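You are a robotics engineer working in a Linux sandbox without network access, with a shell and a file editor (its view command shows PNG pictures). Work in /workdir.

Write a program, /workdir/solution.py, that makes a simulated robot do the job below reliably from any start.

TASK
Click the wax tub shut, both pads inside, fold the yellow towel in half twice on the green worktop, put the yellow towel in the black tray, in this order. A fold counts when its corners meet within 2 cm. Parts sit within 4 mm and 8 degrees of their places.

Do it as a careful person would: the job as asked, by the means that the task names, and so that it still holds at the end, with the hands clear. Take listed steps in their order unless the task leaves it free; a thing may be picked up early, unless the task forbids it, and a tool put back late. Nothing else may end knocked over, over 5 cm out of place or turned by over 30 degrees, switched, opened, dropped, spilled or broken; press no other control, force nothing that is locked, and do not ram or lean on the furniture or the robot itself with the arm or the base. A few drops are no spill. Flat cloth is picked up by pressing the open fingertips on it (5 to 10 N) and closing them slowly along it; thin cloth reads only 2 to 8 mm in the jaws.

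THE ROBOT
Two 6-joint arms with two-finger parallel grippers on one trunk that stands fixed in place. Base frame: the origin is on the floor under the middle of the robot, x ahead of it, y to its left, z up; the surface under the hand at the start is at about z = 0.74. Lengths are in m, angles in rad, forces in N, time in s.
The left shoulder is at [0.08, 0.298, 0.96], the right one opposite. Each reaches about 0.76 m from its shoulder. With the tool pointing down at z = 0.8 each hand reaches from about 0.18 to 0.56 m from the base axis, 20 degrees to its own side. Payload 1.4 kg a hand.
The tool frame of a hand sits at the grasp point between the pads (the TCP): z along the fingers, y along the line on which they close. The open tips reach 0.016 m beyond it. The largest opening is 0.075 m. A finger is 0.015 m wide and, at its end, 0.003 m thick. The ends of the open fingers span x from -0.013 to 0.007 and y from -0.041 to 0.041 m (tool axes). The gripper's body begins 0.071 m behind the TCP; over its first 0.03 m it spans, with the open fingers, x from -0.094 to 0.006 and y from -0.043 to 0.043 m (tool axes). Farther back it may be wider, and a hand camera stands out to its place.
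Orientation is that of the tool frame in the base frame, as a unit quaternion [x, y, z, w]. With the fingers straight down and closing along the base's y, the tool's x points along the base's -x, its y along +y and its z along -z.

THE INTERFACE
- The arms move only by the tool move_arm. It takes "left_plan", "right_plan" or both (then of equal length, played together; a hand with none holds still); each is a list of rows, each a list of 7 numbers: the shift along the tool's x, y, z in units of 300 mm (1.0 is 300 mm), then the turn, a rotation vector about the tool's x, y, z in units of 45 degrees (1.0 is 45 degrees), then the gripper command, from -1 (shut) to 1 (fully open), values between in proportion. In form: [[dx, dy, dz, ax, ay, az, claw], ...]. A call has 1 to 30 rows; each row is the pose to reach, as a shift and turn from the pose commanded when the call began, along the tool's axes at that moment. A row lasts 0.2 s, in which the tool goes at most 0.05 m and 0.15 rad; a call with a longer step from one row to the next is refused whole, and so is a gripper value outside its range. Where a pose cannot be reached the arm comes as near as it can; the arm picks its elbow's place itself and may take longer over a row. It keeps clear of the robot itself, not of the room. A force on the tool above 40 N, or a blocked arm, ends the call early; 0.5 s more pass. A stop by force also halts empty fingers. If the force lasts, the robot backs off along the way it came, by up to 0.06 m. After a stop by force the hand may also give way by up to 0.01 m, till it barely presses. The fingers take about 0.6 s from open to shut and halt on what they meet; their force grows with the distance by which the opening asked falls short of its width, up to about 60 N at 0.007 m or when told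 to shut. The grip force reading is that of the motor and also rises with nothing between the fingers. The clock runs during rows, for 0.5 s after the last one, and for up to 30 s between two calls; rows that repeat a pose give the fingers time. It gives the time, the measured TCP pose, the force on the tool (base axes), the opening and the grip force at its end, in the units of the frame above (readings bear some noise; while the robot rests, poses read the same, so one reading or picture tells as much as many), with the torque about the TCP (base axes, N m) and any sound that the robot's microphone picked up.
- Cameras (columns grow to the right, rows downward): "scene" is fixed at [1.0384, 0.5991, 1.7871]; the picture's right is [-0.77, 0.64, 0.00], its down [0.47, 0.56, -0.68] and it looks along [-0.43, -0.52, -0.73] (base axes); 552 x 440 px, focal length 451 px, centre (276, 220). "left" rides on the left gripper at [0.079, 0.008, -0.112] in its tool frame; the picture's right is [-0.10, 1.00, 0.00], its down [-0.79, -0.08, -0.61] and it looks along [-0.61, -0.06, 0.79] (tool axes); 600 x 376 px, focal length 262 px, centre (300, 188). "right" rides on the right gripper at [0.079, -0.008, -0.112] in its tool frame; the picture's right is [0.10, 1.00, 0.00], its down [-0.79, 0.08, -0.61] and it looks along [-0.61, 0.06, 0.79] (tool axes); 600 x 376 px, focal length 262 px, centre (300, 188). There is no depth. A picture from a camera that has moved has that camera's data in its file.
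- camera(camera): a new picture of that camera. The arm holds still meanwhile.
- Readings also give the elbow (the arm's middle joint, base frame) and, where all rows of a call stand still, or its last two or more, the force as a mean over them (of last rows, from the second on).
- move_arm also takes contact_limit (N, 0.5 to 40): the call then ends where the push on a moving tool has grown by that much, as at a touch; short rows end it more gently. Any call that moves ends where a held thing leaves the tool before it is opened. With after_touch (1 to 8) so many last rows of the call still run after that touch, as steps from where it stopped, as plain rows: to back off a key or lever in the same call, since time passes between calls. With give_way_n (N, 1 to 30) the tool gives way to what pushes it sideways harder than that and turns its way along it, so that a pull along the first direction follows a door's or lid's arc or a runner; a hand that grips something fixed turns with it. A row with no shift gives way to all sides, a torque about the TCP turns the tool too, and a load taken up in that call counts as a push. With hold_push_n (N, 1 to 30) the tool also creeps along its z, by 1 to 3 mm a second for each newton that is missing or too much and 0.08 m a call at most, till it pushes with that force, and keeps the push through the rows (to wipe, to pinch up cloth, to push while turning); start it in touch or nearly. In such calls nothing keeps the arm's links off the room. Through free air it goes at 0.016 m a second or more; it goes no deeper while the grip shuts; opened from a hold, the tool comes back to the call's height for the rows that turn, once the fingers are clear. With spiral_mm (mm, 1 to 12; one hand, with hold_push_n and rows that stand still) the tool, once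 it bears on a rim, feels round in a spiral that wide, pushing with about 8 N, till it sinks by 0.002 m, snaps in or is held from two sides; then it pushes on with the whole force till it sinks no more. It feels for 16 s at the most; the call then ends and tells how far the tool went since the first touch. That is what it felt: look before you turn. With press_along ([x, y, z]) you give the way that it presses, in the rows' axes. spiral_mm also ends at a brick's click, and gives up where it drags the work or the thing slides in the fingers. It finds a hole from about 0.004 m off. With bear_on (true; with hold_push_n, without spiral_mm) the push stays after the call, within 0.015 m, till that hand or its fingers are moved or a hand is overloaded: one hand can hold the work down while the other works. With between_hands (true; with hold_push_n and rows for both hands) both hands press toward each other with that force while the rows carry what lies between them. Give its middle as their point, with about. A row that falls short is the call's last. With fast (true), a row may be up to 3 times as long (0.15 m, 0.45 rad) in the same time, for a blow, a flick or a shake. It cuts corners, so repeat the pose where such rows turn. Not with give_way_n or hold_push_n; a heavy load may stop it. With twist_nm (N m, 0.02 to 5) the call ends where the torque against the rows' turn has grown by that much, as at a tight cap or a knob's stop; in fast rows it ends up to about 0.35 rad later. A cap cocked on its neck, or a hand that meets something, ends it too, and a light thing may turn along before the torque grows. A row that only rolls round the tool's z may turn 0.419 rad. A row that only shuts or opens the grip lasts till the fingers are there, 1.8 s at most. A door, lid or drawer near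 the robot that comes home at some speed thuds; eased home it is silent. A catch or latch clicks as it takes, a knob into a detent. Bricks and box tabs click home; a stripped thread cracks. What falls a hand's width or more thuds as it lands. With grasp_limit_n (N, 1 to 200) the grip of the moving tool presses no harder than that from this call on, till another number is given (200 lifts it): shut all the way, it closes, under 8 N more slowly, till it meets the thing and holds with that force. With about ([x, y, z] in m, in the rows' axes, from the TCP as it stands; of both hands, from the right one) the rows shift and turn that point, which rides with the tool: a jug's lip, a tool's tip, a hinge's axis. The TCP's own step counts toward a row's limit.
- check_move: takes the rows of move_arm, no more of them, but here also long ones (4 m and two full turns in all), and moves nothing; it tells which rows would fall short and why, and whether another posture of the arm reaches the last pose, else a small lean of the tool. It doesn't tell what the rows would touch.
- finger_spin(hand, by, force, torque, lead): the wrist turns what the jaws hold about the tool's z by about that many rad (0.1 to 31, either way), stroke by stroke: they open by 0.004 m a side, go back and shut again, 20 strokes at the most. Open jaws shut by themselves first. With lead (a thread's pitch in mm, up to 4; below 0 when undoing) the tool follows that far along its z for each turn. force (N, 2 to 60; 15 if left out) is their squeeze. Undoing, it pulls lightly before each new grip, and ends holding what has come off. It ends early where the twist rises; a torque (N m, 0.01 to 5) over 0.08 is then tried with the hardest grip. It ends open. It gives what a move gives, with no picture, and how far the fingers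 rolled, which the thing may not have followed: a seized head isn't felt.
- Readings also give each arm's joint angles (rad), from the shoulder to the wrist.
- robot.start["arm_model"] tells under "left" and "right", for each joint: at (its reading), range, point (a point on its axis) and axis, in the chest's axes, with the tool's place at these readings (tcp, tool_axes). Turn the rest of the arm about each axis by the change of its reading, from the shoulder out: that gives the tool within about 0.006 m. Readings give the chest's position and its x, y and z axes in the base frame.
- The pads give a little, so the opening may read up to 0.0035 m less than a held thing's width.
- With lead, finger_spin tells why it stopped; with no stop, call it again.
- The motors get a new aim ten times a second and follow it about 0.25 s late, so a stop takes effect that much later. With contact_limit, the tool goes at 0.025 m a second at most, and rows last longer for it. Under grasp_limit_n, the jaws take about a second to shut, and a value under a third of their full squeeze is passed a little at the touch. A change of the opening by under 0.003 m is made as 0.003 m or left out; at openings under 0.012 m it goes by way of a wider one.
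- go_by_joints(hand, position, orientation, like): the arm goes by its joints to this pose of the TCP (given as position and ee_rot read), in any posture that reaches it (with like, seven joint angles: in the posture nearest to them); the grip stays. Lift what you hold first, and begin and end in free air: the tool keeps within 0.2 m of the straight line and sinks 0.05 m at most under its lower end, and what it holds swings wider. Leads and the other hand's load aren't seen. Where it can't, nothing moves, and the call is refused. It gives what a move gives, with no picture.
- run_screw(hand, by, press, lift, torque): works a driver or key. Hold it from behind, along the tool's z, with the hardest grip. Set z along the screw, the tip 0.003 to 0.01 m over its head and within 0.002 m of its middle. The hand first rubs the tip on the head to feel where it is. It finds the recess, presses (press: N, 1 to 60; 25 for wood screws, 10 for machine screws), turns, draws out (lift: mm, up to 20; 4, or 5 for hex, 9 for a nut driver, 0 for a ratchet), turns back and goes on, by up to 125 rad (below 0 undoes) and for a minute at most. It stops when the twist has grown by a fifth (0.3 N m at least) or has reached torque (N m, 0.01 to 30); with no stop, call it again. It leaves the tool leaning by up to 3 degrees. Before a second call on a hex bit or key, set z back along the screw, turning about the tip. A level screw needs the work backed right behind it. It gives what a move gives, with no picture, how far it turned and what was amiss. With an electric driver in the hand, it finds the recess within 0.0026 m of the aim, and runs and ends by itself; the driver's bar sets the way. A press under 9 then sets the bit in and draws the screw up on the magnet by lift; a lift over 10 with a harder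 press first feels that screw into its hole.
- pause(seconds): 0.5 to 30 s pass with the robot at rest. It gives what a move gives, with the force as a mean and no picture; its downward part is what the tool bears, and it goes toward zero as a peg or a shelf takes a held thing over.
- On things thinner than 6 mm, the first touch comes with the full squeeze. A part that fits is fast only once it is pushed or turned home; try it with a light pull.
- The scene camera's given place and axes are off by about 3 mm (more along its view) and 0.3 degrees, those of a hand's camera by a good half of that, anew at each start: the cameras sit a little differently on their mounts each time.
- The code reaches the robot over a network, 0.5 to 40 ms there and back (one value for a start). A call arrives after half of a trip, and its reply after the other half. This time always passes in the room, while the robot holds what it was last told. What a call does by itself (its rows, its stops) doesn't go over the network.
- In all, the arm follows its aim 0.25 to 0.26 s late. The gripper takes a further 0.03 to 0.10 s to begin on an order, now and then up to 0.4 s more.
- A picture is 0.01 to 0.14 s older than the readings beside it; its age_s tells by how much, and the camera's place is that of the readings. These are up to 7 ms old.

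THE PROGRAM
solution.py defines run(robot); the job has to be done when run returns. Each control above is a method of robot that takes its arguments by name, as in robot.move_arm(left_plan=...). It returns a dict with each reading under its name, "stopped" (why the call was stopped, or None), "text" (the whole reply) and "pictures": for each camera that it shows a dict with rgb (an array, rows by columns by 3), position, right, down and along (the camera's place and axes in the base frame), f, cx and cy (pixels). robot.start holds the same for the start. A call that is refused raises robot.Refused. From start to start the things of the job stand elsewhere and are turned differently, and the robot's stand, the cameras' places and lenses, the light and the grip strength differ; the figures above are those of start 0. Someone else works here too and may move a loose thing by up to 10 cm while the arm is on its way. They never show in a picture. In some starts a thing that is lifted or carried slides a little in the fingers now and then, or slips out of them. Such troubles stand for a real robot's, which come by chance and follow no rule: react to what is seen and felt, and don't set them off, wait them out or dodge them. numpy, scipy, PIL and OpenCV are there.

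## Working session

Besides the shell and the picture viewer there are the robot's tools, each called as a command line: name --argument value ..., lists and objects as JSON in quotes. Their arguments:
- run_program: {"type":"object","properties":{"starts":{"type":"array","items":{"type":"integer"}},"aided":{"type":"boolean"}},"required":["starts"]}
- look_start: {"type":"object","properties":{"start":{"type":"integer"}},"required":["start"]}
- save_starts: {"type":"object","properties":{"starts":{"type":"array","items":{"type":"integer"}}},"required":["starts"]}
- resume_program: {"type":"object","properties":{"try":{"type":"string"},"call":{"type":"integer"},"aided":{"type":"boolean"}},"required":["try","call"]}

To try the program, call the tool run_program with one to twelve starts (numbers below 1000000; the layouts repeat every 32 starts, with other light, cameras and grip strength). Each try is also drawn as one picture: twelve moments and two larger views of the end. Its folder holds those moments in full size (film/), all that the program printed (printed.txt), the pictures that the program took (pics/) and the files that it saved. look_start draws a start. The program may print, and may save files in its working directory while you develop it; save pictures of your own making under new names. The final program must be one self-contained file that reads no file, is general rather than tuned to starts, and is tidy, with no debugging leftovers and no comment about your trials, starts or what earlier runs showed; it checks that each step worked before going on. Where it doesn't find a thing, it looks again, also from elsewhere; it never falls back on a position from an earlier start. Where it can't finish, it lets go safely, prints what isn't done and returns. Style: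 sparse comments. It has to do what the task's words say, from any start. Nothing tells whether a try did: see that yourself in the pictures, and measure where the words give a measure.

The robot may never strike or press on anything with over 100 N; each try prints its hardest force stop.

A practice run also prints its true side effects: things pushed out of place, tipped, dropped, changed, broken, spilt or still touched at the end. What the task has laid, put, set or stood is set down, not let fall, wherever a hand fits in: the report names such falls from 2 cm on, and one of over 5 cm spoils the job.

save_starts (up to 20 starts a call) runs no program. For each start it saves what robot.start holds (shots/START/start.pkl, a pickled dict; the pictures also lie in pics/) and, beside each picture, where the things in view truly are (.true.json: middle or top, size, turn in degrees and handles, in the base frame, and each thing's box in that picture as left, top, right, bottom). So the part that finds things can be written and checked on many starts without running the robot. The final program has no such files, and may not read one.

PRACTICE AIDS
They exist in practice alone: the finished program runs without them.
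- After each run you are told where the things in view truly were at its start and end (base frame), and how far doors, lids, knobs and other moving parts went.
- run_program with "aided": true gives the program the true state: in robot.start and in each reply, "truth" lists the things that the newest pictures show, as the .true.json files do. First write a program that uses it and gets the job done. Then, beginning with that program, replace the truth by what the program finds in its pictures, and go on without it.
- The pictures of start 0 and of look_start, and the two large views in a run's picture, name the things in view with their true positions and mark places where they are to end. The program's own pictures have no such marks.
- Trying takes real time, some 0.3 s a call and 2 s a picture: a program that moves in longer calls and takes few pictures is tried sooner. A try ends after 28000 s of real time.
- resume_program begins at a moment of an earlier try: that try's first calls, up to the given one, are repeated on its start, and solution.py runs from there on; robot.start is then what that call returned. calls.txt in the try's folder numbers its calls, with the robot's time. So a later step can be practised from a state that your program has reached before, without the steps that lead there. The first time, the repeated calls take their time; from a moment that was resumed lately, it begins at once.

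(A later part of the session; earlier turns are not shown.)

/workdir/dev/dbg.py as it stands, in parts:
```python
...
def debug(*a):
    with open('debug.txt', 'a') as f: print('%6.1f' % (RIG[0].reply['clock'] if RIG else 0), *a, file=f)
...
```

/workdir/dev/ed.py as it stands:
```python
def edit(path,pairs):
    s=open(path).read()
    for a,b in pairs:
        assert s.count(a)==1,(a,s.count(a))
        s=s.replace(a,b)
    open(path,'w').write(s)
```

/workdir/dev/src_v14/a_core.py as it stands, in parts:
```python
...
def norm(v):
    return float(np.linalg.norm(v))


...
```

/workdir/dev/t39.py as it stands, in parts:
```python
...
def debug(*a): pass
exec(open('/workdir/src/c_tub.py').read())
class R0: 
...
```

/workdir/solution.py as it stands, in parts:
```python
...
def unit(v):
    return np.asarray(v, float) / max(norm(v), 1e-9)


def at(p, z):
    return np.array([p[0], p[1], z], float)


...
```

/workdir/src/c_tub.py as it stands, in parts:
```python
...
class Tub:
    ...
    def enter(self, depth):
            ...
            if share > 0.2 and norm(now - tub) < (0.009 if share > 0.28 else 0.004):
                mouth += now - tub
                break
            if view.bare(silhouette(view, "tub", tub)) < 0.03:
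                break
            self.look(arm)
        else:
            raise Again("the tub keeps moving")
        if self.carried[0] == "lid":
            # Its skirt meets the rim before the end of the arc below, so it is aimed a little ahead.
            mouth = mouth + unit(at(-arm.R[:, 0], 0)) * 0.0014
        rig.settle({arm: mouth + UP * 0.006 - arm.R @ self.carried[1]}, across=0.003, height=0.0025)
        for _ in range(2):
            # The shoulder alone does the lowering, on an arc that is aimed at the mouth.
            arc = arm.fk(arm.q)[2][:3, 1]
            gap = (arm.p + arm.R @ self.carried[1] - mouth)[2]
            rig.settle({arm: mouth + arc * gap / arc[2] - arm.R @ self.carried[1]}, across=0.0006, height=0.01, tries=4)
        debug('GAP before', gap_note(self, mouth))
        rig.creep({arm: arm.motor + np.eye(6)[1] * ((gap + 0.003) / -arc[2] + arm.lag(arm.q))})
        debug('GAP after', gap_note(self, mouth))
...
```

```bash
cd /workdir && cp dev/final_v14.py solution.py && ls -t dev/*.py | head -20 && cat src/d_towel.py && ls runs/171_start1167
```

```text
dev/dbg.py
dev/t63.py
dev/moved.py
dev/t62.py
dev/t61.py
dev/t60.py
dev/final_v14.py
dev/final_v13.py
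dev/t58.py
dev/t57.py
dev/t56.py
dev/t55.py
dev/t54.py
dev/t53.py
dev/t52.py
dev/t51.py
dev/t50.py
dev/t49.py
dev/t48.py
dev/t47.py


class Hold:
    """A hand's hold on an edge of the cloth; inward leads from that edge across the cloth."""

    def __init__(self, arm, edge, inward, yaw, bite, tilt=0.0):
        self.arm, self.edge, self.inward, self.yaw = arm, edge, inward, yaw
        self.opening, self.tilt, self.pitch = bite + 0.006, tilt, 0.0
        self.grip, self.target, self.radius, self.flat = None, None, None, 0.0

    def facing(self, tilt):
        return rot(np.cross(way(self.yaw), UP) * self.pitch) @ facing(self.yaw, tilt, heading(self.inward))

    def pose(self, p):
        toward = heading(self.inward) if self.inward[0] > 0.7 else self.arm.bearing(p)
        return p, self.arm.leaning(p, self.facing(self.tilt), toward)

    def suit(self, places):
        """Leans the hand forward, for the whole of the hold, till it gets to these places at their tilts."""
        for self.pitch in np.radians(np.arange(0, 25, 4)):
            if all(self.arm.bend(p, self.facing(tilt)) > 0.8 for p, tilt in places):
                break

    def over(self, height):
        """The pose with the outer fingertip so high above the worktop, just outside the edge."""
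        jaws = self.inward * np.cos(self.tilt) + UP * np.sin(self.tilt)
        return self.pose(at(self.edge - self.inward * 0.006, TABLE + height) + jaws * self.opening / 2)

    def arc(self, half, degrees):
        """A pose on the arc round the place where the fold is to lie; midway it is flatter, so the cloth stays slack."""
        angle = np.radians(degrees)
        hinge = at(self.target - self.inward * half, TABLE)
        radius = self.radius * (1 - self.flat * max(np.sin(2 * angle) - 0.3, 0) / 0.7)
        return self.pose(hinge + radius * (self.inward * np.cos(angle) + UP * np.sin(angle)))


class Towel:
    """Both hands fold the near edge onto the far one; the right folds the strip and draws it into the tray."""

    def __init__(self, rig, tub):
        self.rig, self.tub = rig, tub
        self.size = None
        self.holds = []
        self.tries = 0

    def find(self, layers):
        """The towel's corners, if it lies flat in so many layers."""
        def corners_in(view):
            corners = towel_corners(view, TABLE + 0.004 * layers)
            if corners is None:
                return None
            sides = np.linalg.norm(corners - np.roll(corners, -1, 0), axis=1)
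            size = sides[1:].mean() if layers == 1 else self.size
            expected = size / np.array([1 + (layers > 2), 1 + (layers > 1)] * 2)
            debug('find', mm(corners[:, :2]).tolist(), mm(sides - expected))
            tw(self.rig)
            if size > 0.2 and np.all(np.abs(sides - expected - 0.004 * layers) < 0.032 + 0.002 * layers):
                self.size = size
                return corners

        return self.rig.seek(corners_in, "towel, flat and square,")

    def approach(self, holds, locate):
        """Comes down over the edges; locate(hold, view, slack) tells where a hand's edge really is."""
        rig, slack = self.rig, min(0.03 + 0.01 * self.tries, 0.07)
        for height in (0.08, 0.045, 0.045, 0.045):
            rig.move({h.arm: [h.over(height)] for h in holds}, opening=holds[0].opening)
            shifts = []
            for hold in holds:
                edge = locate(hold, rig.look(hold.arm), slack)
                debug('approach', hold.arm.name, mm(hold.edge), edge is not None and mm(edge))
                if edge is None or norm(edge[:2] - hold.edge[:2]) > slack:
                    raise Again("the towel isn't where it was seen")
                shifts.append(norm(edge[:2] - hold.edge[:2]))
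                hold.edge = edge
            if height < 0.05 and max(shifts) < 0.009:
                return
        raise Again("the towel's edge can't be made out")

    def gather(self, holds, opening):
        """Works the jaws slowly over to an opening while the fingertips press on the cloth."""
        rig, arms = self.rig, [hold.arm for hold in holds]
        for _ in range(4):
            rig.play({arm: [(rig.bearing_on(arm, -7 * UP), arm.opening)] * 2 for arm in arms})
            show(rig, 'pressed', arms)
            # The jaws take no step under 3 mm without opening first.
            steps = int(np.clip(min(abs(opening - arm.opening) for arm in arms) / 0.0033, 1, 16 if holds[0].tilt else 8))
            plans = {}
            for hold, arm in zip(holds, arms):
                # A tilted hand has to sink as it shuts, to keep its outer finger down.
                change = opening - arm.opening
                rise = np.linalg.pinv(arm.fk(arm.q)[2]) @ np.r_[UP * np.sin(hold.tilt) * change / 2, 0, 0, 0]
                plans[arm] = [(arm.sent + rise * t, arm.opening + change * t) for t in np.arange(1, steps + 1) / steps]
            if not rig.play(plans, grasp_limit_n=200) or any(abs(opening - arm.width) < 0.012 for arm in arms):
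                break
            for arm in arms:
                arm.opening = arm.width

    def pinch(self, holds, layers):
        """Sets one finger on the cloth and the other on the worktop beside it, presses, shuts them slowly and lifts."""
        rig, arms, height = self.rig, [hold.arm for hold in holds], 0.016 + 0.004 * layers
        rig.move({h.arm: [h.over(height)] for h in holds}, step=0.012)
        rig.settle({h.arm: h.over(height)[0] for h in holds}, across=0.0015, height=0.005)
        rig.move({h.arm: [h.over(-0.002)] for h in holds}, step=0.005)
        if any(arm.p[2] > TABLE + 0.025 for arm in arms):
            raise Again("a finger has landed on something")
        self.holds = holds
        for hold in holds:
            hold.grip = hold.arm.p
        self.gather(holds, 0.0)
        rig.grip(arms, 0.0, rows=1)
        show(rig, 'shut', arms)
        # Jaws that a stop has halted squeeze again only on a changed order.
        halted = [arm for arm in arms if arm.squeeze < 15]
        if halted:
            rig.play({arm: [(arm.motor, opening) for opening in (0.004, 0.0, 0.0)] for arm in halted})
            show(rig, 'resqueezed', arms)
        widths = LEAST_WIDTHS[layers]
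        if any(arm.width < widths[min(self.tries, len(widths)) - 1] for arm in arms):
            # Opened the way they were shut, the fingers put the layers back as they lay.
            for arm in arms:
                arm.opening = max(arm.width, 0.012)
            self.gather(holds, holds[0].opening)
            self.holds = []
            rig.move({h.arm: [h.pose(at(h.arm.p, TABLE + 0.1))] for h in holds})
            shots(rig, 'UNDONE', arms, False)
            raise Again("the jaws hold too few layers")
        self.carry({arm: [(at(arm.p, TABLE + 0.04), arm.R)] for arm in arms}, step=0.012)
        shots(rig, 'lift', arms, False)
        if any(arm.width < widths[-1] for arm in arms):
            raise Again("a layer has slipped")

    def carry(self, paths, step=0.02, hold=1):
        """Moves with the cloth in hand."""
        for _ in range(3):
            stop = self.rig.move(paths, step=step, hold=hold)
            if any(arm.width < 0.0012 for arm in paths):
                raise Again("the towel has slipped")
            if not stop:
                return
            paths = {arm: path[-1:] for arm, path in paths.items()}
        raise Again("the hand is held up")

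    def let_go(self):
        """Lowers what the hands hold, opens them and lifts them clear."""
        rig, holds, self.holds = self.rig, self.holds, []
        if holds:
            rig.move({h.arm: [h.pose(at(h.arm.p, TABLE + 0.02))] for h in holds}, step=0.012, contact_limit=12)
            rig.grip([h.arm for h in holds], holds[0].opening, rows=2)
            rig.move({h.arm: [h.pose(at(h.arm.p, TABLE + 0.1))] for h in holds})

    def corner(self, arm, guess, normals):
        """A corner that lies on the worktop and its edges' normals, as the scene camera or else the hand sees them."""
        for camera in (None, arm):
            found = find_corner(self.rig.look(camera).towel_border(guess[2]), guess, normals, 0.12, 0.05)
            debug('corner', 'hand' if camera else 'scene', arm.name, found and mm(found[0]))
            if found:
                return found
        raise Again("a far corner can't be seen")

    def far_edge(self, hold, layers, view, half=0.07):
        return rounded_edge(view, hold.target + way(hold.yaw) * 0.04, hold.inward, 0.0025 * layers, half, 0.02)

    def overhang(self, hold, layers):
        """How far the held edge would lie beyond the opposite one, reckoned from where the fold is; None if that is hidden."""
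        probe = hold.target + way(hold.yaw) * 0.04 - hold.inward * self.size / 2
        for camera in (hold.arm, None):
            view, half = self.rig.look(camera), 0.07 if camera or layers > 1 else 0.15
            far = self.far_edge(hold, layers, view, half)
            fold = rounded_edge(view, probe, -hold.inward, 0.01 * layers - 0.003, half, 0.04)
            if far is not None and fold is not None:
                debug('overhang', hold.arm.name, [round(1000 * (self.size - 2 * (far - fold) @ hold.inward)), 'h' if camera else 's'], 'radius', mm(hold.radius))
                return self.size - 2 * (far - fold) @ hold.inward
        return None

    def lay(self, holds, layers, aim):
        """Lays the held edge on the opposite one, and lays it anew while its overhang is clearly off the aim."""
        half, angles = self.size / 2, (42, 22, 7 + 2 * layers)
        self.carry({h.arm: [h.arc(half, angle) for angle in (90, 65, 42)] for h in holds})
        for hold in holds:
            far = self.far_edge(hold, layers, self.rig.look(hold.arm))
            debug('refine', hold.arm.name, layers, far is not None and mm((far - hold.target) @ hold.inward))
            tw(self.rig, 'refine')
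            if far is not None:
                hold.target = hold.target + hold.inward * 0.7 * ((far - hold.target) @ hold.inward)
        for tries_left in range(2, -1, -1):
            self.carry({h.arm: [h.arc(half, angle) for angle in angles] for h in holds})
            debug('miss', [mm(h.arm.p - h.arc(half, angles[-1])[0]).tolist() for h in holds])
            self.rig.settle({h.arm: h.arc(half, angles[-1])[0] for h in holds}, height=0.006, tries=3)
            debug('left', [mm(h.arm.p - h.arc(half, angles[-1])[0]).tolist() for h in holds])
            overs = [self.overhang(hold, layers) for hold in holds]
            show(self.rig, 'laid', [h.arm for h in holds])
            tw(self.rig, 'laid')
            misses = [0 if over is None or abs(over - aim) < 0.012 else over - aim for over in overs]
            if not tries_left or not any(misses):
                return
            # A fold rolls on when it is pulled, but goes back only when it is lifted.
            back = (25, 45, 75, 100, 65) if max(misses) > 0 else (25,)
            self.carry({h.arm: [h.arc(half, angle) for angle in back] for h in holds}, step=0.025, hold=0)
            for hold, miss in zip(holds, misses):
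                hold.radius -= np.clip(0.6 * miss, -0.015, 0.015)

    def first_fold(self):
        rig, inset = self.rig, 0.015
        tray = rig.seek(find_tray, "tray")
        corners = self.find(1)
        scene, half = rig.look(), self.size / 2
        ahead, left = towel_axes(corners)
        holds = [Hold(arm, corner - left * arm.side * inset, ahead, heading(-left * arm.side), 0.03)
                 for arm, corner in zip(rig.arms, corners)]

        def near_corner(hold, view, slack):
            side = left * hold.arm.side
            found = find_corner(view.towel_border(), hold.edge + side * inset, [-ahead, side], 0.1, slack)
            return found and found[0] - side * inset

        self.approach(holds, near_corner)
        self.pinch(holds, 1)
        # The far edge is drawn within reach, as far as leaves the fold on the worktop and room beside tray and tub.
        far = max(0.49, worktop_edge(scene) + 0.028 + half * (1 + abs(left[0])))
        middle, apart = (holds[0].edge + holds[1].edge) / 2, (holds[0].grip - holds[1].grip) @ left + 0.004
        miss = ((holds[0].grip + holds[1].grip) / 2 - middle) @ left
        middle = middle + ahead * (max(far - 0.25, 0.228 + half * abs(left[0])) - middle[0])
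        shifts = [max(0.052 - beside(tray, middle + ahead * 0.17 - left * half), 0.0)]
        tubs = find_round(scene, "lid", TABLE + LID_SEAT) or self.tub.known("tub")
        shifts += [(foot - middle) @ left - half - 0.05 for foot in tubs]
        debug('shifts', mm(shifts))
        middle = middle + left * np.clip(min(shifts), -0.02, 0.04)
        self.carry({h.arm: [h.pose(at(middle + left * h.arm.side * apart / 2, TABLE + 0.17))] for h in holds})
        for hold, flat in zip(holds, (0.12, 0.14)):
            hold.target, hold.radius, hold.flat = at(hold.arm.p + ahead * 0.25, CLOTH), 0.149, flat
        self.carry({h.arm: [h.arc(half, 90)] for h in holds})
        ends = [self.corner(h.arm, h.target + left * h.arm.side * inset, [ahead, left * h.arm.side])[0] for h in holds]
        tw(rig, 'far')
        left = unit(ends[0] - ends[1])
        # The top layer's right corner is to fall a little short: inside the second fold it gains on the outer one.
        middle = (ends[0] + ends[1]) / 2 + left * (0.004 + miss)
        for hold in holds:
            hold.target = middle + left * hold.arm.side * apart / 2
            hold.inward, hold.yaw = np.cross(left, UP), heading(-left * hold.arm.side)
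        self.lay(holds, 1, 0.0)
        self.holds = []
        rig.grip(rig.arms, 0.035, rows=2)
        # The open fingers comb the rolled-up edge flat.
        rig.move({h.arm: [h.pose(at(h.arm.p + h.inward * 0.045, TABLE + 0.027))] for h in holds}, step=0.012)
        rig.move({h.arm: [h.pose(at(h.arm.p - h.inward * 0.04, TABLE + 0.1))] for h in holds})
        shots(rig, 'FOLD1', None, False)

    def take_side(self, hold, back, layers, tray):
        """Takes hold of the right edge, so far back from its far corner."""
        rig, left, ahead = self.rig, hold.inward, way(hold.yaw)
        room = beside(tray, hold.edge)
        debug('room', mm(room))
        if room < 0.028:
            # Pressed beyond its middle, the towel is drawn along without rucking up.
            p, R = hold.pose(at(hold.edge + left * self.size * 1.2 / layers, TABLE + 0.0025 * layers))
            rig.slide(hold.arm, p, R, left * (0.062 - room), 0.05)
            raise Again("the towel lies too close to the tray")

        def locate(hold, view, slack):
            top = TABLE + 0.0055 * layers
            rim = edge_line(view.towel_border(top), at(hold.edge + ahead * back + left * 0.08, top), ahead)
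            edge = edge_line(view.towel_border(TABLE + 0.003 * layers), hold.edge, -left, 0.05, slack)
            return edge and edge[0] + ahead * ((rim[0] - edge[0]) @ ahead - back if rim else 0)

        self.approach([hold], locate)
        self.pinch([hold], layers)

    def second_fold(self):
        rig, arm, half = self.rig, self.rig.right, self.size / 2
        tray, back = rig.seek(find_tray, "tray"), half / 2 - 0.007
        corners = self.find(2)
        ahead, left = towel_axes(corners)
        hold = Hold(arm, corners[2] - ahead * back, left, heading(ahead), 0.042, 0.14)
        crease = rounded_edge(rig.look(), corners[1] + left * 0.05, -ahead, 0.007, 0.045, 0.025)
        # The left edge is drawn within reach, as far as leaves the fold clear of the tray.
        target = corners[3] - ahead * back - left * 0.02
        while norm((target - arm.base)[:2]) > 0.42 and beside(tray, target) > half + 0.075:
            target = target - left * 0.005
        top, lean = at(target - left * 0.255, TABLE + 0.16), -0.2
        hold.suit([(hold.edge, hold.tilt), (top, 0), (top + left * 0.09, 0), (target - left * 0.04 + UP * 0.02, lean)])
        debug('pitch', np.degrees(hold.pitch))
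        self.take_side(hold, back, 2, tray)
        if crease is not None:
            # The two layers' edges needn't be flush; the crease tells where they end on average.
            back += np.clip(half - (hold.grip - crease) @ ahead - back, -0.012, 0.012) / 2
        debug('back', mm(back))
        hold.tilt, hold.target, hold.radius, hold.flat = 0.0, target, 0.1485, 0.1
        rise = at(max(hold.edge, top, key=lambda p: p @ left), TABLE + 0.12)
        self.carry({arm: [hold.pose(rise), hold.pose(top), hold.arc(half, 100)]})
        corner, normals = self.corner(arm, at(target + ahead * back, TABLE + 0.008), [left, ahead])
        tw(rig, 'far')
        left = unit(left + normals[0])
        ahead = np.cross(left, UP)
        far = rounded_edge(rig.look(), corner - left * 0.05, ahead, 0.003, 0.045, 0.025)
        back += 0.004 if far is None else (corner - far) @ ahead
        debug('back', mm(back))
        hold.target, hold.inward, hold.yaw, hold.tilt = corner - ahead * back, left, heading(ahead), lean
        self.lay([hold], 2, 0.014)
        debug('lean', np.degrees(np.arcsin(arm.R[:, 2] @ hold.inward)))
        self.holds = []
        rig.grip([arm], 0.055, rows=2)
        rig.move({arm: [hold.pose(arm.p + left * 0.01 + UP * 0.03), hold.pose(at(arm.p - left * 0.02, TABLE + 0.12))]}, step=0.015)
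        shots(rig, 'FOLD2', [arm], True)

    def stow(self):
        """Takes the stack by its fold; the free edges trail over the tray's rim, so that none of them turns under."""
        rig, arm = self.rig, self.rig.right
        tray = rig.seek(find_tray, "tray")
        corners = self.find(4)
        ahead, left = towel_axes(corners)
        nearer, bite, tilt = STACK_GRIPS[(self.tries - 1) % len(STACK_GRIPS)]
        debug('PROBE', nearer, bite, tilt)
        hold = Hold(arm, (corners[1] + corners[2]) / 2 - ahead * nearer, left, heading(ahead), bite, tilt)

        def way_in(middle, turn):
            return [middle - way(turn) * 0.022 + way(turn + np.pi / 2) * across + UP * height for across, height in
                    ((0.125, 0.074), (0.05, 0.074), (-0.005, 0.07), (-0.028, 0.058), (-0.042, 0.035))]

        hold.suit([(p, hold.tilt) for p in [hold.edge] + way_in(*tray)])
        self.take_side(hold, self.size / 4 + nearer, 4, tray)
        self.carry({arm: [hold.pose(at(hold.edge + left * 0.01, TABLE + 0.062))]}, step=0.012)
        for part in (slice(0, 3), slice(3, 5)):
            tray = find_tray(rig.look()) or tray
            hold.yaw, hold.inward = tray[1], way(tray[1] + np.pi / 2)
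            self.carry({arm: [hold.pose(p) for p in way_in(*tray)[part]]}, step=0.015)
            shots(rig, 'mid' if part.start else 'over', [arm], False)
        for _ in range(2):
            view = rig.look()
            tray = find_tray(view) or tray
            trailing = towel_extent(view, tray)[1, 1]
            debug('trailing', mm(trailing))
            if not 0.112 < trailing < 0.2 or beside(tray, arm.p) < 0.05 - TRAY:
                break
            self.carry({arm: [hold.pose(arm.p - hold.inward * min(trailing - 0.1, 0.03))]}, step=0.012)
        self.holds = []
        rig.grip([arm], 0.04, rows=4)
        rig.move({arm: [hold.pose(at(arm.p, TABLE + 0.14))]}, step=0.015)
        shots(rig, 'STOWED', [arm], True)
        tray = rig.seek(find_tray, "tray")
        debug('stowed', mm(towel_extent(rig.look(), tray)).tolist())
        if np.abs(towel_extent(rig.look(), tray)).max() > TRAY / 2 - 0.007:
            raise Trouble("the towel doesn't lie inside the tray")

    def do(self, step):
        why = ""
        for self.tries in range(1, 9):
            try:
                return step()
            except Again as again:
                why = str(again)
                debug('AGAIN', again)
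                self.let_go()
        raise Trouble(why)
calls.txt
film
film.png
pics
printed.txt
solution.py
```

```bash
cd /workdir && head -c 2500 dev/t60.py; echo ------; head -c 2500 dev/t61.py; echo ------; head -c 2500 dev/t62.py; echo -----; cat runs/171_start1167/printed.txt; tail -3 runs/171_start1167/calls.txt
```

```text
import sys,glob,re,numpy as np
np.set_printoptions(precision=2,suppress=True,linewidth=250)
rows=[]
for d in sorted(sum([glob.glob('/workdir/runs/%s_*'%a) for a in sys.argv[1].split(',')],[])):
    try: T=open(d+'/debug.txt').read()
    except: continue
    G=lambda tag:[np.array(eval(x),float) for x in re.findall(r'TOWEL %s (\[\[.*\]\])'%tag,T)]
    if not (G('FOLD1') and G('FOLD2') and G('STOWED')): continue
    F1,F2,S=G('FOLD1')[-1],G('FOLD2')[-1],G('STOWED')[-1]
    l=F1[3,:2]-F1[2,:2]; l/=np.linalg.norm(l); M=np.array([[l[1],-l[0],0],[*l,0],[0,0,1]])
    f1=np.r_[M@(F1[0]-F1[3]),M@(F1[1]-F1[2])]
    rows.append(np.r_[f1,((F2[:3]-F2[3])@M.T).ravel(),(S[:3]-S[3]).ravel()])
R=np.array(rows)
H='Ax1 Ay1 Az1 Bx1 By1 Bz1 Ax2 Ay2 Az2 Bx2 By2 Bz2 Cx2 Cy2 Cz2 Ax Ay Az Bx By Bz Cx Cy Cz'.split()
V=dict(zip(H,R.T)); V['gy2']=V['By2']-V['Cy2']; V['gy']=V['By']-V['Cy']; V['gx2']=V['Bx2']-V['Cx2']; V['gx']=V['Bx']-V['Cx']
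print(len(R)); print(' '.join('%s %.1f(%.1f)'%(k,v.mean(),v.std()) for k,v in V.items()))
def reg(y,xs):
    X=np.c_[np.array([V[x] for x in xs]).T,np.ones(len(R))]; c=np.linalg.lstsq(X,V[y],rcond=None)[0]
    print(y,'=',' '.join('%+.2f %s'%(a,b) for a,b in zip(c,xs+[''])),' res %.1f'%(V[y]-X@c).std())
reg('gy2',['By1']); reg('gy2',['By1','Cy2']); reg('gy',['By1']); reg('gy',['gy2']); reg('gy',['By1','Cy']); reg('gx',['Bx1']); reg('gx',['gx2']); reg('Cx',['Cx2','Bx1']); reg('Bx',['Cx2','Bx1'])
reg('Cy',['Cy2']); reg('Cz',['Cy']); reg('Cz2',['Cy2']); reg('Ay',['Ay1']); reg('Ay',['Ay1','By']); reg('By1',['Ay1'])
------
import sys,glob,re,numpy as np
np.set_printoptions(precision=1,suppress=True,linewidth=250)
G={}
for d in sorted(glob.glob('/workdir/runs/*_start*')):
    try: T=open(d+'/debug.txt').read()
    except: continue
    if 'PROBE' not in T or 'TOWEL STOWED' not in T or 'TOWEL FOLD2' not in T: continue
    P=re.findall(r'PROBE (.*)',T)
    if len(P)>1: continue
    g=lambda tag:[np.array(eval(x),float) for x in re.findall(r'TOWEL %s (\[\[.*\]\])'%tag,T)]
    F2,S=g('FOLD2')[-1],g('STOWED')[-1]
    a=0
    if g('FOLD1'):
        F1=g('FOLD1')[-1]; l=F1[3,:2]-F1[2,:2]; l/=np.linalg.norm(l)
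    else: l=np.array([0,1.])
    M=np.array([[l[1],-l[0],0],[*l,0],[0,0,1]])
    b=((F2[:3]-F2[3])@M.T); e=S[:3]-S[3]
    G.setdefault(P[0],[]).append((d.split('/')[-1][:3],np.r_[(e-b)[:,:2].ravel(),(e[1]-e[2])[:2],e[2,2]]))
print(' '*40,'dAx dAy dBx dBy dCx dCy gx gy Cz')
for k,L in sorted(G.items()):
    R=np.array([r for _,r in L]); print(k.ljust(28),len(R),sorted(set(n for n,_ in L))[:4],R.mean(0),R.std(0))
------
import sys,glob,re,pickle,numpy as np
np.set_printoptions(precision=2,suppress=True,linewidth=250)
rows=[]
num=lambda s:np.array(s.split(),float)
for d in sorted(sum([glob.glob('/workdir/runs/%s_*'%a) for a in sys.argv[1].split(',')],[])):
    try: T=open(d+'/debug.txt').read()
    except: continue
    G=lambda tag:[np.array(eval(x),float) for x in re.findall(r'TOWEL %s (\[\[.*\]\])'%tag,T)]
    if not (G('FOLD1') and G('FOLD2') and G('STOWED')) or len(re.findall('PROBE',T))!=1: continue
    F1,F2,S,L,O,Mi=[G(t)[-1] for t in('FOLD1','FOLD2','STOWED','lift','over','mid')]
    l=F1[3,:2]-F1[2,:2]; l/=np.linalg.norm(l); M=np.array([[l[1],-l[0],0],[*l,0],[0,0,1]])
    s=T[T.index('MARK stow'):]
    sh=re.findall(r'shut \| r tip \[(.*?)\].* w ([\d.]+)',s)[-1]; pr=re.findall(r'pressed \| r tip \[(.*?)\] F \[(.*?)\]',s)[-1]
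    st=num(re.findall(r'STOWED \| r tip \[(.*?)\]',s)[-1]); ov=num(re.findall(r'over \| r tip \[(.*?)\]',s)[-1]); mid=num(re.findall(r'mid \| r tip \[(.*?)\]',s)[-1])
    b=(F2[:3]-F2[3])@M.T; li=(L[:3]-L[3])@M.T; o=O[:3]-O[3]; mi=Mi[:3]-Mi[3]; e=S[:3]-S[3]
    g=(num(sh[0])-F2[3])@M.T
    rows.append(dict(name=d[14:],turn=np.degrees(np.arctan2(-l[0],l[1])),w=float(sh[1]),gx=g[0],gy=g[1],px=num(sh[0])[0],py=num(sh[0])[1],fz=num(pr[1])[2],dx=ov[0]-num(sh[0])[0],dy=ov[1]-num(sh[0])[1],ovz=ov[2],midz=mid[2],tx=ov[0],ty=ov[1],
      trail=float(re.findall(r'trailing (\S+)',s)[0]),Cy2=b[2,1],Cx2=b[2,0],gap2=b[1,1]-b[2,1],d_lift=li[2,1]-b[2,1],d_over=o[2,1]-li[2,1],d_mid=mi[2,1]-o[2,1],d_end=e[2,1]-mi[2,1],dCy=e[2,1]-b[2,1],
      x_lift=li[2,0]-b[2,0],x_over=o[2,0]-li[2,0],x_rest=e[2,0]-o[2,0],dCx=e[2,0]-b[2,0],g_lift=li[1,1]-li[2,1],g_over=o[1,1]-o[2,1],gap=e[1,1]-e[2,1],Cy=e[2,1],Cx=e[2,0]))
K=[k for k in rows[0] if k!='name']; V={k:np.array([r[k] for r in rows]) for k in K}
print(len(rows)); print(' '.join('%s %.1f(%.1f)'%(k,V[k].mean(),V[k].std()) for k in K))
for y in ('dCy','d_lift','d_over','d_mid','dCx','gap','Cy2'):
    c=sorted([(np.corrcoef(V[y],V[k])[0,1],k) for k in K if k!=y],key=lambda t:-abs(t[0]))[:9]
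    print(y,' '.join('%s %.2f'%(k,r) for r,k in c))
pickle.dump(V,open('/tmp/V.pkl','wb'))
-----
494 465.7 s move_arm
495 465.7 s camera
496 465.8 s camera
```

```bash
cd /workdir && for r in $(ls runs | cut -c1-3 | sort -u | tail -40); do n=$(grep -l "TOWEL STOWED" runs/${r}_*/debug.txt 2>/dev/null | wc -l); f=$(grep -l "TOWEL FOLD1" runs/${r}_*/debug.txt 2>/dev/null | wc -l); echo -n "$r:$n/$f "; done; echo
```

```text
135:0/0 136:3/3 137:0/0 138:6/6 139:4/4 140:0/0 141:1/1 142:0/0 143:0/0 144:0/0 145:3/3 146:0/0 147:0/0 148:4/4 149:0/0 150:0/0 151:0/0 152:0/0 153:0/0 154:12/12 155:12/12 156:12/12 157:12/12 158:12/12 159:11/12 160:1/0 161:12/12 162:0/0 163:0/0 164:0/0 165:0/0 167:0/0 168:0/0 169:0/0 170:0/0 171:0/0 172:0/0 173:0/0 174:0/0 175:0/0 
```

```bash
cd /workdir && python3 dev/t60.py 157,158,159,161; python3 dev/t60.py 154,155,156; python3 dev/t61.py | tail -12
```

```text
47
Ax1 -2.1(2.7) Ay1 0.3(2.2) Az1 9.0(3.1) Bx1 2.0(4.0) By1 12.7(2.8) Bz1 11.1(2.6) Ax2 -1.4(2.5) Ay2 0.5(2.2) Az2 5.1(0.6) Bx2 -1.3(4.4) By2 4.8(5.2) Bz2 8.8(2.4) Cx2 -3.0(2.9) Cy2 -2.8(5.2) Cz2 18.6(2.0) Ax -0.9(2.1) Ay 0.8(2.9) Az 5.1(0.4) Bx -1.0(3.7) By 8.4(6.5) Bz 8.7(2.5) Cx 3.3(3.4) Cy -4.2(6.8) Cz 17.1(1.4) gy2 7.6(2.7) gy 12.6(2.1) gx2 1.7(4.6) gx -4.3(2.3)
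gy2 = -0.51 By1 +14.08   res 2.3
gy2 = -0.59 By1 -0.21 Cy2 +14.54   res 2.0
gy = -0.21 By1 +15.28   res 2.0
gy = +0.52 gy2 +8.60   res 1.5
gy = -0.27 By1 -0.12 Cy +15.55   res 1.8
gx = +0.39 Bx1 -5.11   res 1.7
gx = +0.35 gx2 -4.93   res 1.6
Cx = +0.85 Cx2 +0.39 Bx1 +5.13   res 2.5
Bx = +0.75 Cx2 +0.75 Bx1 -0.24   res 2.3
Cy = +1.04 Cy2 -1.31   res 4.2
Cz = -0.13 Cy +16.61   res 1.1
Cz2 = -0.13 Cy2 +18.21   res 1.9
Ay = +0.56 Ay1 +0.60   res 2.6
Ay = +0.51 Ay1 +0.16 By -0.75   res 2.4
By1 = +0.30 Ay1 +12.58   res 2.7
36
Ax1 -3.8(4.2) Ay1 0.8(2.1) Az1 7.9(2.8) Bx1 2.0(5.1) By1 13.5(3.4) Bz1 11.1(3.1) Ax2 -3.0(4.1) Ay2 1.0(2.2) Az2 5.1(0.8) Bx2 -2.8(5.7) By2 3.3(4.1) Bz2 8.5(2.7) Cx2 -3.7(3.7) Cy2 -3.8(5.3) Cz2 18.8(2.2) Ax -2.3(2.6) Ay -0.4(3.7) Az 5.2(0.5) Bx -0.9(4.5) By 4.6(4.9) Bz 8.6(2.4) Cx 3.6(3.2) Cy -7.6(5.7) Cz 17.3(1.5) gy2 7.1(3.6) gy 12.1(2.2) gx2 0.9(5.5) gx -4.5(3.2)
gy2 = -0.70 By1 +16.57   res 2.7
gy2 = -0.52 By1 -0.30 Cy2 +13.06   res 2.3
gy = -0.28 By1 +15.92   res 2.0
gy = +0.44 gy2 +9.03   res 1.6
gy = -0.24 By1 -0.19 Cy +13.95   res 1.7
gx = +0.54 Bx1 -5.59   res 1.6
gx = +0.51 gx2 -5.01   res 1.5
Cx = +0.64 Cx2 +0.19 Bx1 +5.60   res 2.1
Bx = +0.54 Cx2 +0.71 Bx1 -0.35   res 2.0
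Cy = +0.48 Cy2 -5.76   res 5.1
Cz = -0.10 Cy +16.50   res 1.4
Cz2 = -0.11 Cy2 +18.42   res 2.1
Ay = +0.20 Ay1 -0.51   res 3.7
Ay = +0.02 Ay1 +0.41 By -2.22   res 3.1
By1 = +0.16 Ay1 +13.43   res 3.4
                                         dAx dAy dBx dBy dCx dCy gx gy Cz
0.028 0.058 0.17             12 ['155'] [ 0.  -4.4  1.8 -0.9  7.3 -5.6 -3.9 12.2 16.8] [3.9 5.2 3.4 5.9 2.8 6.9 3.8 2.2 1.3]
0.028 0.058 0.26             29 ['134', '136', '138', '139'] [ 0.7  0.7  1.4  1.5  7.  -2.2 -3.4 11.7 17.4] [2.4 1.8 2.3 1.8 2.7 2.6 4.2 2.1 1.7]
0.028 0.064 0.24             12 ['157'] [ 0.2 -0.2  1.3  2.1  6.5 -2.8 -3.4 11.8 17.5] [1.3 3.6 2.5 5.2 3.5 6.  2.9 2.3 1.4]
0.028 0.068 0.22             48 ['156', '158', '159', '160'] [ 0.7  0.5  0.6  4.   6.5 -1.1 -4.8 12.8 17. ] [1.9 2.5 2.6 2.9 2.7 3.3 2.2 2.  1.4]
```

```bash
cd /workdir && cat > dev/t64.py <<'E'
import sys,glob,re,numpy as np
np.set_printoptions(precision=2,suppress=True,linewidth=250)
rows=[]
for d in sorted(sum([glob.glob('/workdir/runs/%s_*'%a) for a in sys.argv[1].split(',')],[])):
    try: T=open(d+'/debug.txt').read()
    except: continue
    G=lambda tag,T=T:[np.array(eval(x),float) for x in re.findall(r'TOWEL %s (\[\[.*\]\])'%tag,T)]
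    if not (G('FOLD1') and G('FOLD2') and G('STOWED')): continue
    F1,F2,S=G('FOLD1')[-1],G('FOLD2')[-1],G('STOWED')[-1]
    l=F1[3,:2]-F1[2,:2]; l/=np.linalg.norm(l); M=np.array([[l[1],-l[0],0],[*l,0],[0,0,1]])
    s=T[T.rindex('TOWEL FOLD1'):T.rindex('TOWEL FOLD2')]
    ov=re.findall(r"overhang right \[(-?\d+), '(.)'\] radius (\S+)",s)
    L=G('laid',s)[-1]
    b=(F2[:3]-F2[3])@M.T; la=(L[:3]-L[3])@M.T; e=S[:3]-S[3]
    print(d[14:],ov,'laid C',la[2],'F2 C',b[2],'B',b[1],'end C',e[2],'B',e[1])
    if ov: rows.append((float(ov[-1][0]),la[2,1],b[2,1],e[2,1],len(ov)))
R=np.array(rows); print(R.mean(0),R.std(0)); print(np.corrcoef(R.T))
E
python3 dev/t64.py 156,158,159,161
```

```text
156_start1056 [('6', 'h', '146.0')] laid C [-22.81 -75.26  45.  ] F2 C [ 0.37 -7.06 17.  ] B [-4.53  5.43  9.  ] end C [ 3. -8. 17.] B [-5.  7. 10.]
156_start1095 [('18', 'h', '146.0')] laid C [-16.62 -61.17  48.  ] F2 C [-3.8  1.6 24. ] B [-9.42  4.5   8.  ] end C [ 2.  4. 17.] B [-4. 13.  7.]
156_start412 [('18', 'h', '146.0')] laid C [-18.85 -64.36  36.  ] F2 C [-6.05 -3.67 24.  ] B [-2.42 -1.47 10.  ] end C [ 2. -6. 18.] B [-1.  5. 10.]
156_start413 [('22', 'h', '149.5')] laid C [-16.22 -60.51  48.  ] F2 C [ 3.45  3.62 13.  ] B [10.99  7.76  1.  ] end C [ 9.  4. 13.] B [ 8. 15.  2.]
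156_start429 [('13', 'h', '148.1')] laid C [-21.9  -68.71  48.  ] F2 C [-5.84 -5.18 18.  ] B [-9.18  5.72  5.  ] end C [ 4. -7. 17.] B [-5.  9.  9.]
156_start477 [('19', 'h', '148.8')] laid C [-23.   -75.49  46.  ] F2 C [-3.41 -9.61 18.  ] B [-5.65  2.84  8.  ] end C [ 3. -7. 18.] B [-3.  8.  7.]
156_start493 [('32', 'h', '148.8')] laid C [-14.73 -65.3   47.  ] F2 C [ 2.04 -1.96 18.  ] B [4.82 9.1  4.  ] end C [11.  0. 16.] B [ 7. 13.  4.]
156_start553 [('23', 'h', '148.1')] laid C [-19.14 -70.9   42.  ] F2 C [-2.44 -2.66 17.  ] B [-3.34  4.57 10.  ] end C [ 4. -8. 17.] B [-2.  5. 11.]
156_start566 [('17', 'h', '147.4')] laid C [-26.62 -68.24  38.  ] F2 C [-6.82  1.86 19.  ] B [-2.24  6.32 10.  ] end C [ 1. -5. 18.] B [-1.  6. 11.]
156_start568 [('9', 'h', '146.0')] laid C [-25.68 -66.01  37.  ] F2 C [-5.79  8.92 17.  ] B [ 0.58 11.03  2.  ] end C [ 5.  0. 17.] B [3. 9. 6.]
156_start571 [('20', 'h', '146.7')] laid C [ -9.74 -67.9   45.  ] F2 C [ 0.03 -7.28 18.  ] B [-6.32 -0.3  11.  ] end C [  6. -10.  17.] B [-5.  2. 11.]
156_start577 [('16', 'h', '148.1')] laid C [-22.32 -86.53  46.  ] F2 C [  1.18 -11.34  24.  ] B [-0.81 -4.93 11.  ] end C [ 8. -9. 19.] B [ 2.  4. 10.]
158_start578 [('14', 'h', '145.0')] laid C [-14.96 -63.89  49.  ] F2 C [-0.74 -7.97 17.  ] B [-0.28 -2.99 11.  ] end C [ 5. -9. 17.] B [ 0.  2. 11.]
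158_start579 [('11', 'h', '145.0')] laid C [-21.95 -70.2   42.  ] F2 C [-5.82 -4.02 20.  ] B [0.09 6.08 7.  ] end C [  6. -10.  19.] B [2. 6. 7.]
158_start580 [('7', 'h', '145.0')] laid C [-19.03 -63.3   45.  ] F2 C [ -5.18 -10.5   19.  ] B [-4.09 -0.56 11.  ] end C [ 0. -9. 17.] B [-4.  6. 10.]
158_start581 [('15', 'h', '146.4')] laid C [-22.99 -72.56  45.  ] F2 C [-5.04 -7.39 21.  ] B [-3.11 -0.59 11.  ] end C [  5. -10.  19.] B [-1.  2. 11.]
158_start582 [('11', 'h', '145.7')] laid C [-16.95 -75.35  43.  ] F2 C [ 1.55 -3.26 18.  ] B [2.84 5.65 7.  ] end C [ 7. -1. 16.] B [ 3. 11.  7.]
158_start583 [('15', 'h', '145.0')] laid C [ -7.41 -60.58  31.  ] F2 C [-4.26 -1.36 16.  ] B [-6.15  6.02 10.  ] end C [ 1. -4. 16.] B [-6. 10. 11.]
158_start584 [('37', 'h', '145.0')] laid C [-34.94 -76.18  24.  ] F2 C [-6.63 15.65 14.  ] B [-4.92 23.53  0.  ] end C [-3. 19. 12.] B [-9. 31.  0.]
158_start585 [('13', 'h', '147.1')] laid C [-28.06 -82.67  36.  ] F2 C [-2.59 -3.64 17.  ] B [-3.49  3.58 11.  ] end C [ 3. -8. 17.] B [-2.  4. 12.]
158_start586 [('10', 'h', '145.0')] laid C [-11.54 -64.6   41.  ] F2 C [-0.2 -5.  18. ] B [ 1.2   4.96 11.  ] end C [ 2. -2. 17.] B [-1. 11. 10.]
158_start587 [('13', 'h', '145.0')] laid C [-16.58 -72.23  39.  ] F2 C [-1.67 -3.77 16.  ] B [-0.34 -1.97  9.  ] end C [ 2. -7. 19.] B [-1.  5. 11.]
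158_start588 [('16', 'h', '148.5')] laid C [-18.68 -68.9   50.  ] F2 C [-2.33 -4.85 18.  ] B [ 1.4   5.92 10.  ] end C [ 6. -5. 16.] B [ 0. 10. 10.]
158_start589 [('11', 'h', '147.8')] laid C [-20.86 -69.68  43.  ] F2 C [ 1.15 -4.97 19.  ] B [3.81 6.12 8.  ] end C [ 6. -2. 17.] B [ 2. 11.  9.]
159_start590 [('11', 'h', '148.5')] laid C [-13.95 -65.56  45.  ] F2 C [ 1.25 -4.29 18.  ] B [-2.24  4.47  8.  ] end C [ 3. -2. 17.] B [-4. 12.  7.]
159_start591 [('12', 'h', '148.5')] laid C [-17.68 -61.91  45.  ] F2 C [ 0.65 -2.14 18.  ] B [2.   5.75 8.  ] end C [ 6.  4. 16.] B [ 1. 15.  4.]
159_start592 [('6', 'h', '148.5')] laid C [-19.67 -65.    47.  ] F2 C [-0.22 -3.99 19.  ] B [ 4.33  5.77 10.  ] end C [ 9.  0. 17.] B [ 5. 12.  8.]
159_start593 [('20', 'h', '148.5')] laid C [-16.45 -63.    37.  ] F2 C [-3.13 -1.78 20.  ] B [8.4  5.42 7.  ] end C [11. -8. 18.] B [7. 7. 7.]
159_start594 [('17', 'h', '148.5')] laid C [-11.27 -60.25  35.  ] F2 C [-2.82  2.25 19.  ] B [ 1.69  7.88 10.  ] end C [ 1. -2. 17.] B [-2. 11. 10.]
159_start596 [('11', 'h', '148.5')] laid C [-13.69 -65.96  46.  ] F2 C [-3.49 -4.67 24.  ] B [-6.56  4.68  6.  ] end C [ 1. -2. 19.] B [-1. 11.  8.]
159_start597 [('24', 'h', '148.5')] laid C [-22.95 -65.32  42.  ] F2 C [-3.36  4.55 18.  ] B [4.01 6.48 6.  ] end C [ 5.  4. 16.] B [ 3. 13.  5.]
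159_start598 [('1', 'h', '148.5')] laid C [ -6.41 -19.18  21.  ] F2 C [ -3.29 -18.71  18.  ] B [-7.64 -8.81 12.  ] end C [  6. -20.  19.] B [-2. -5. 12.]
159_start599 [('14', 'h', '148.5')] laid C [-15.59 -63.23  50.  ] F2 C [-0.9  -4.92 17.  ] B [ 0.09  6.08 11.  ] end C [ 2. -6. 17.] B [-3.  8. 11.]
159_start600 [('27', 'h', '148.5')] laid C [-12.63 -54.79  42.  ] F2 C [-1.74  9.33 16.  ] B [-1.49 18.38  7.  ] end C [ 2.  8. 16.] B [-2. 20.  7.]
159_start601 [('22', 'h', '148.5')] laid C [-19.46 -66.08  46.  ] F2 C [-5.21 -1.36 18.  ] B [-4.33  5.59 10.  ] end C [ 1. -6. 18.] B [-4.  6. 11.]
161_start584 [('28', 'h', '147.0'), ('14', 'h', '138.7')] laid C [-12.94 -68.14  41.  ] F2 C [-1.34 -3.9  17.  ] B [-4.2  9.4  4. ] end C [ 4. -7. 16.] B [-2.  9.  7.]
161_start598 [('23', 'h', '147.0')] laid C [ -9.14 -65.37  46.  ] F2 C [-2.74 -4.63 16.  ] B [-6.92  1.07 11.  ] end C [  5. -10.  16.] B [-5.  0. 11.]
161_start600 [('11', 'h', '147.0')] laid C [-15.21 -61.54  39.  ] F2 C [-3.83  1.52 17.  ] B [-2.52 11.43  9.  ] end C [ 1. -1. 16.] B [-4. 14.  9.]
161_start602 [('14', 'h', '147.0')] laid C [-22.17 -69.54  40.  ] F2 C [-1.98  0.29 18.  ] B [3.68 4.52 3.  ] end C [ 7. -1. 16.] B [5. 9. 5.]
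161_start603 [('15', 'h', '147.0')] laid C [-18.72 -71.62  44.  ] F2 C [-0.39 -6.07 19.  ] B [-6.07  0.39 11.  ] end C [ 5. -9. 17.] B [ 0.  2. 11.]
161_start604 [('13', 'h', '147.0')] laid C [-13.89 -60.42  43.  ] F2 C [-2.62 -2.48 18.  ] B [-2.86  9.89  5.  ] end C [ 3. -5. 17.] B [-2.  9.  4.]
161_start605 [('19', 'h', '147.0')] laid C [-21.39 -70.16  40.  ] F2 C [-1.78  2.2  18.  ] B [3.71 6.65 9.  ] end C [ 7.  2. 17.] B [ 5. 12.  6.]
161_start606 [('13', 'h', '147.0')] laid C [-22.66 -71.46  43.  ] F2 C [-0.58 -3.96 19.  ] B [ 3.26  1.54 10.  ] end C [ 6. -3. 17.] B [ 1. 10.  9.]
161_start607 [('9', 'h', '147.0')] laid C [-17.07 -61.31  45.  ] F2 C [-2.11 -0.73 17.  ] B [-0.35  5.09 11.  ] end C [ 3.  1. 17.] B [-2. 12.  9.]
161_start608 [('16', 'h', '147.0')] laid C [-27.9  -69.04  38.  ] F2 C [-7.32 -2.1  19.  ] B [8.57 3.95 7.  ] end C [  6. -10.  20.] B [7. 7. 8.]
161_start609 [('25', 'h', '147.0')] laid C [-27.87 -81.69  36.  ] F2 C [-5.86 -5.16 18.  ] B [-5.47  3.89 10.  ] end C [-1. -5. 17.] B [-7.  8. 10.]
161_start610 [('8', 'h', '147.0')] laid C [-18.32 -67.6   48.  ] F2 C [-2.73 -7.78 20.  ] B [-3.89  1.36 11.  ] end C [ 1. -6. 18.] B [-5.  7. 11.]
[ 15.55 -66.78  -2.82  -3.91   1.02] [6.71 9.35 5.56 6.09 0.14]
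[[ 1.   -0.27  0.55  0.47 -0.03]
 [-0.27  1.   -0.13 -0.14 -0.02]
 [ 0.55 -0.13  1.    0.84 -0.03]
 [ 0.47 -0.14  0.84  1.   -0.07]
 [-0.03 -0.02 -0.03 -0.07  1.  ]]
```

```bash
cd /workdir && python3 - <<'E'
exec(open('dev/ed.py').read())
edit('src/c_tub.py',[('''        if self.carried[0] == "lid":
            # Its skirt meets the rim before the end of the arc below, so it is aimed a little ahead.
            mouth = mouth + unit(at(-arm.R[:, 0], 0)) * 0.0014
''','')])
E
python3 dev/final.py; cmp solution.py dev/final_v14.py && echo same; cp dev/final_v14.py solution.py
```

```text
same
```

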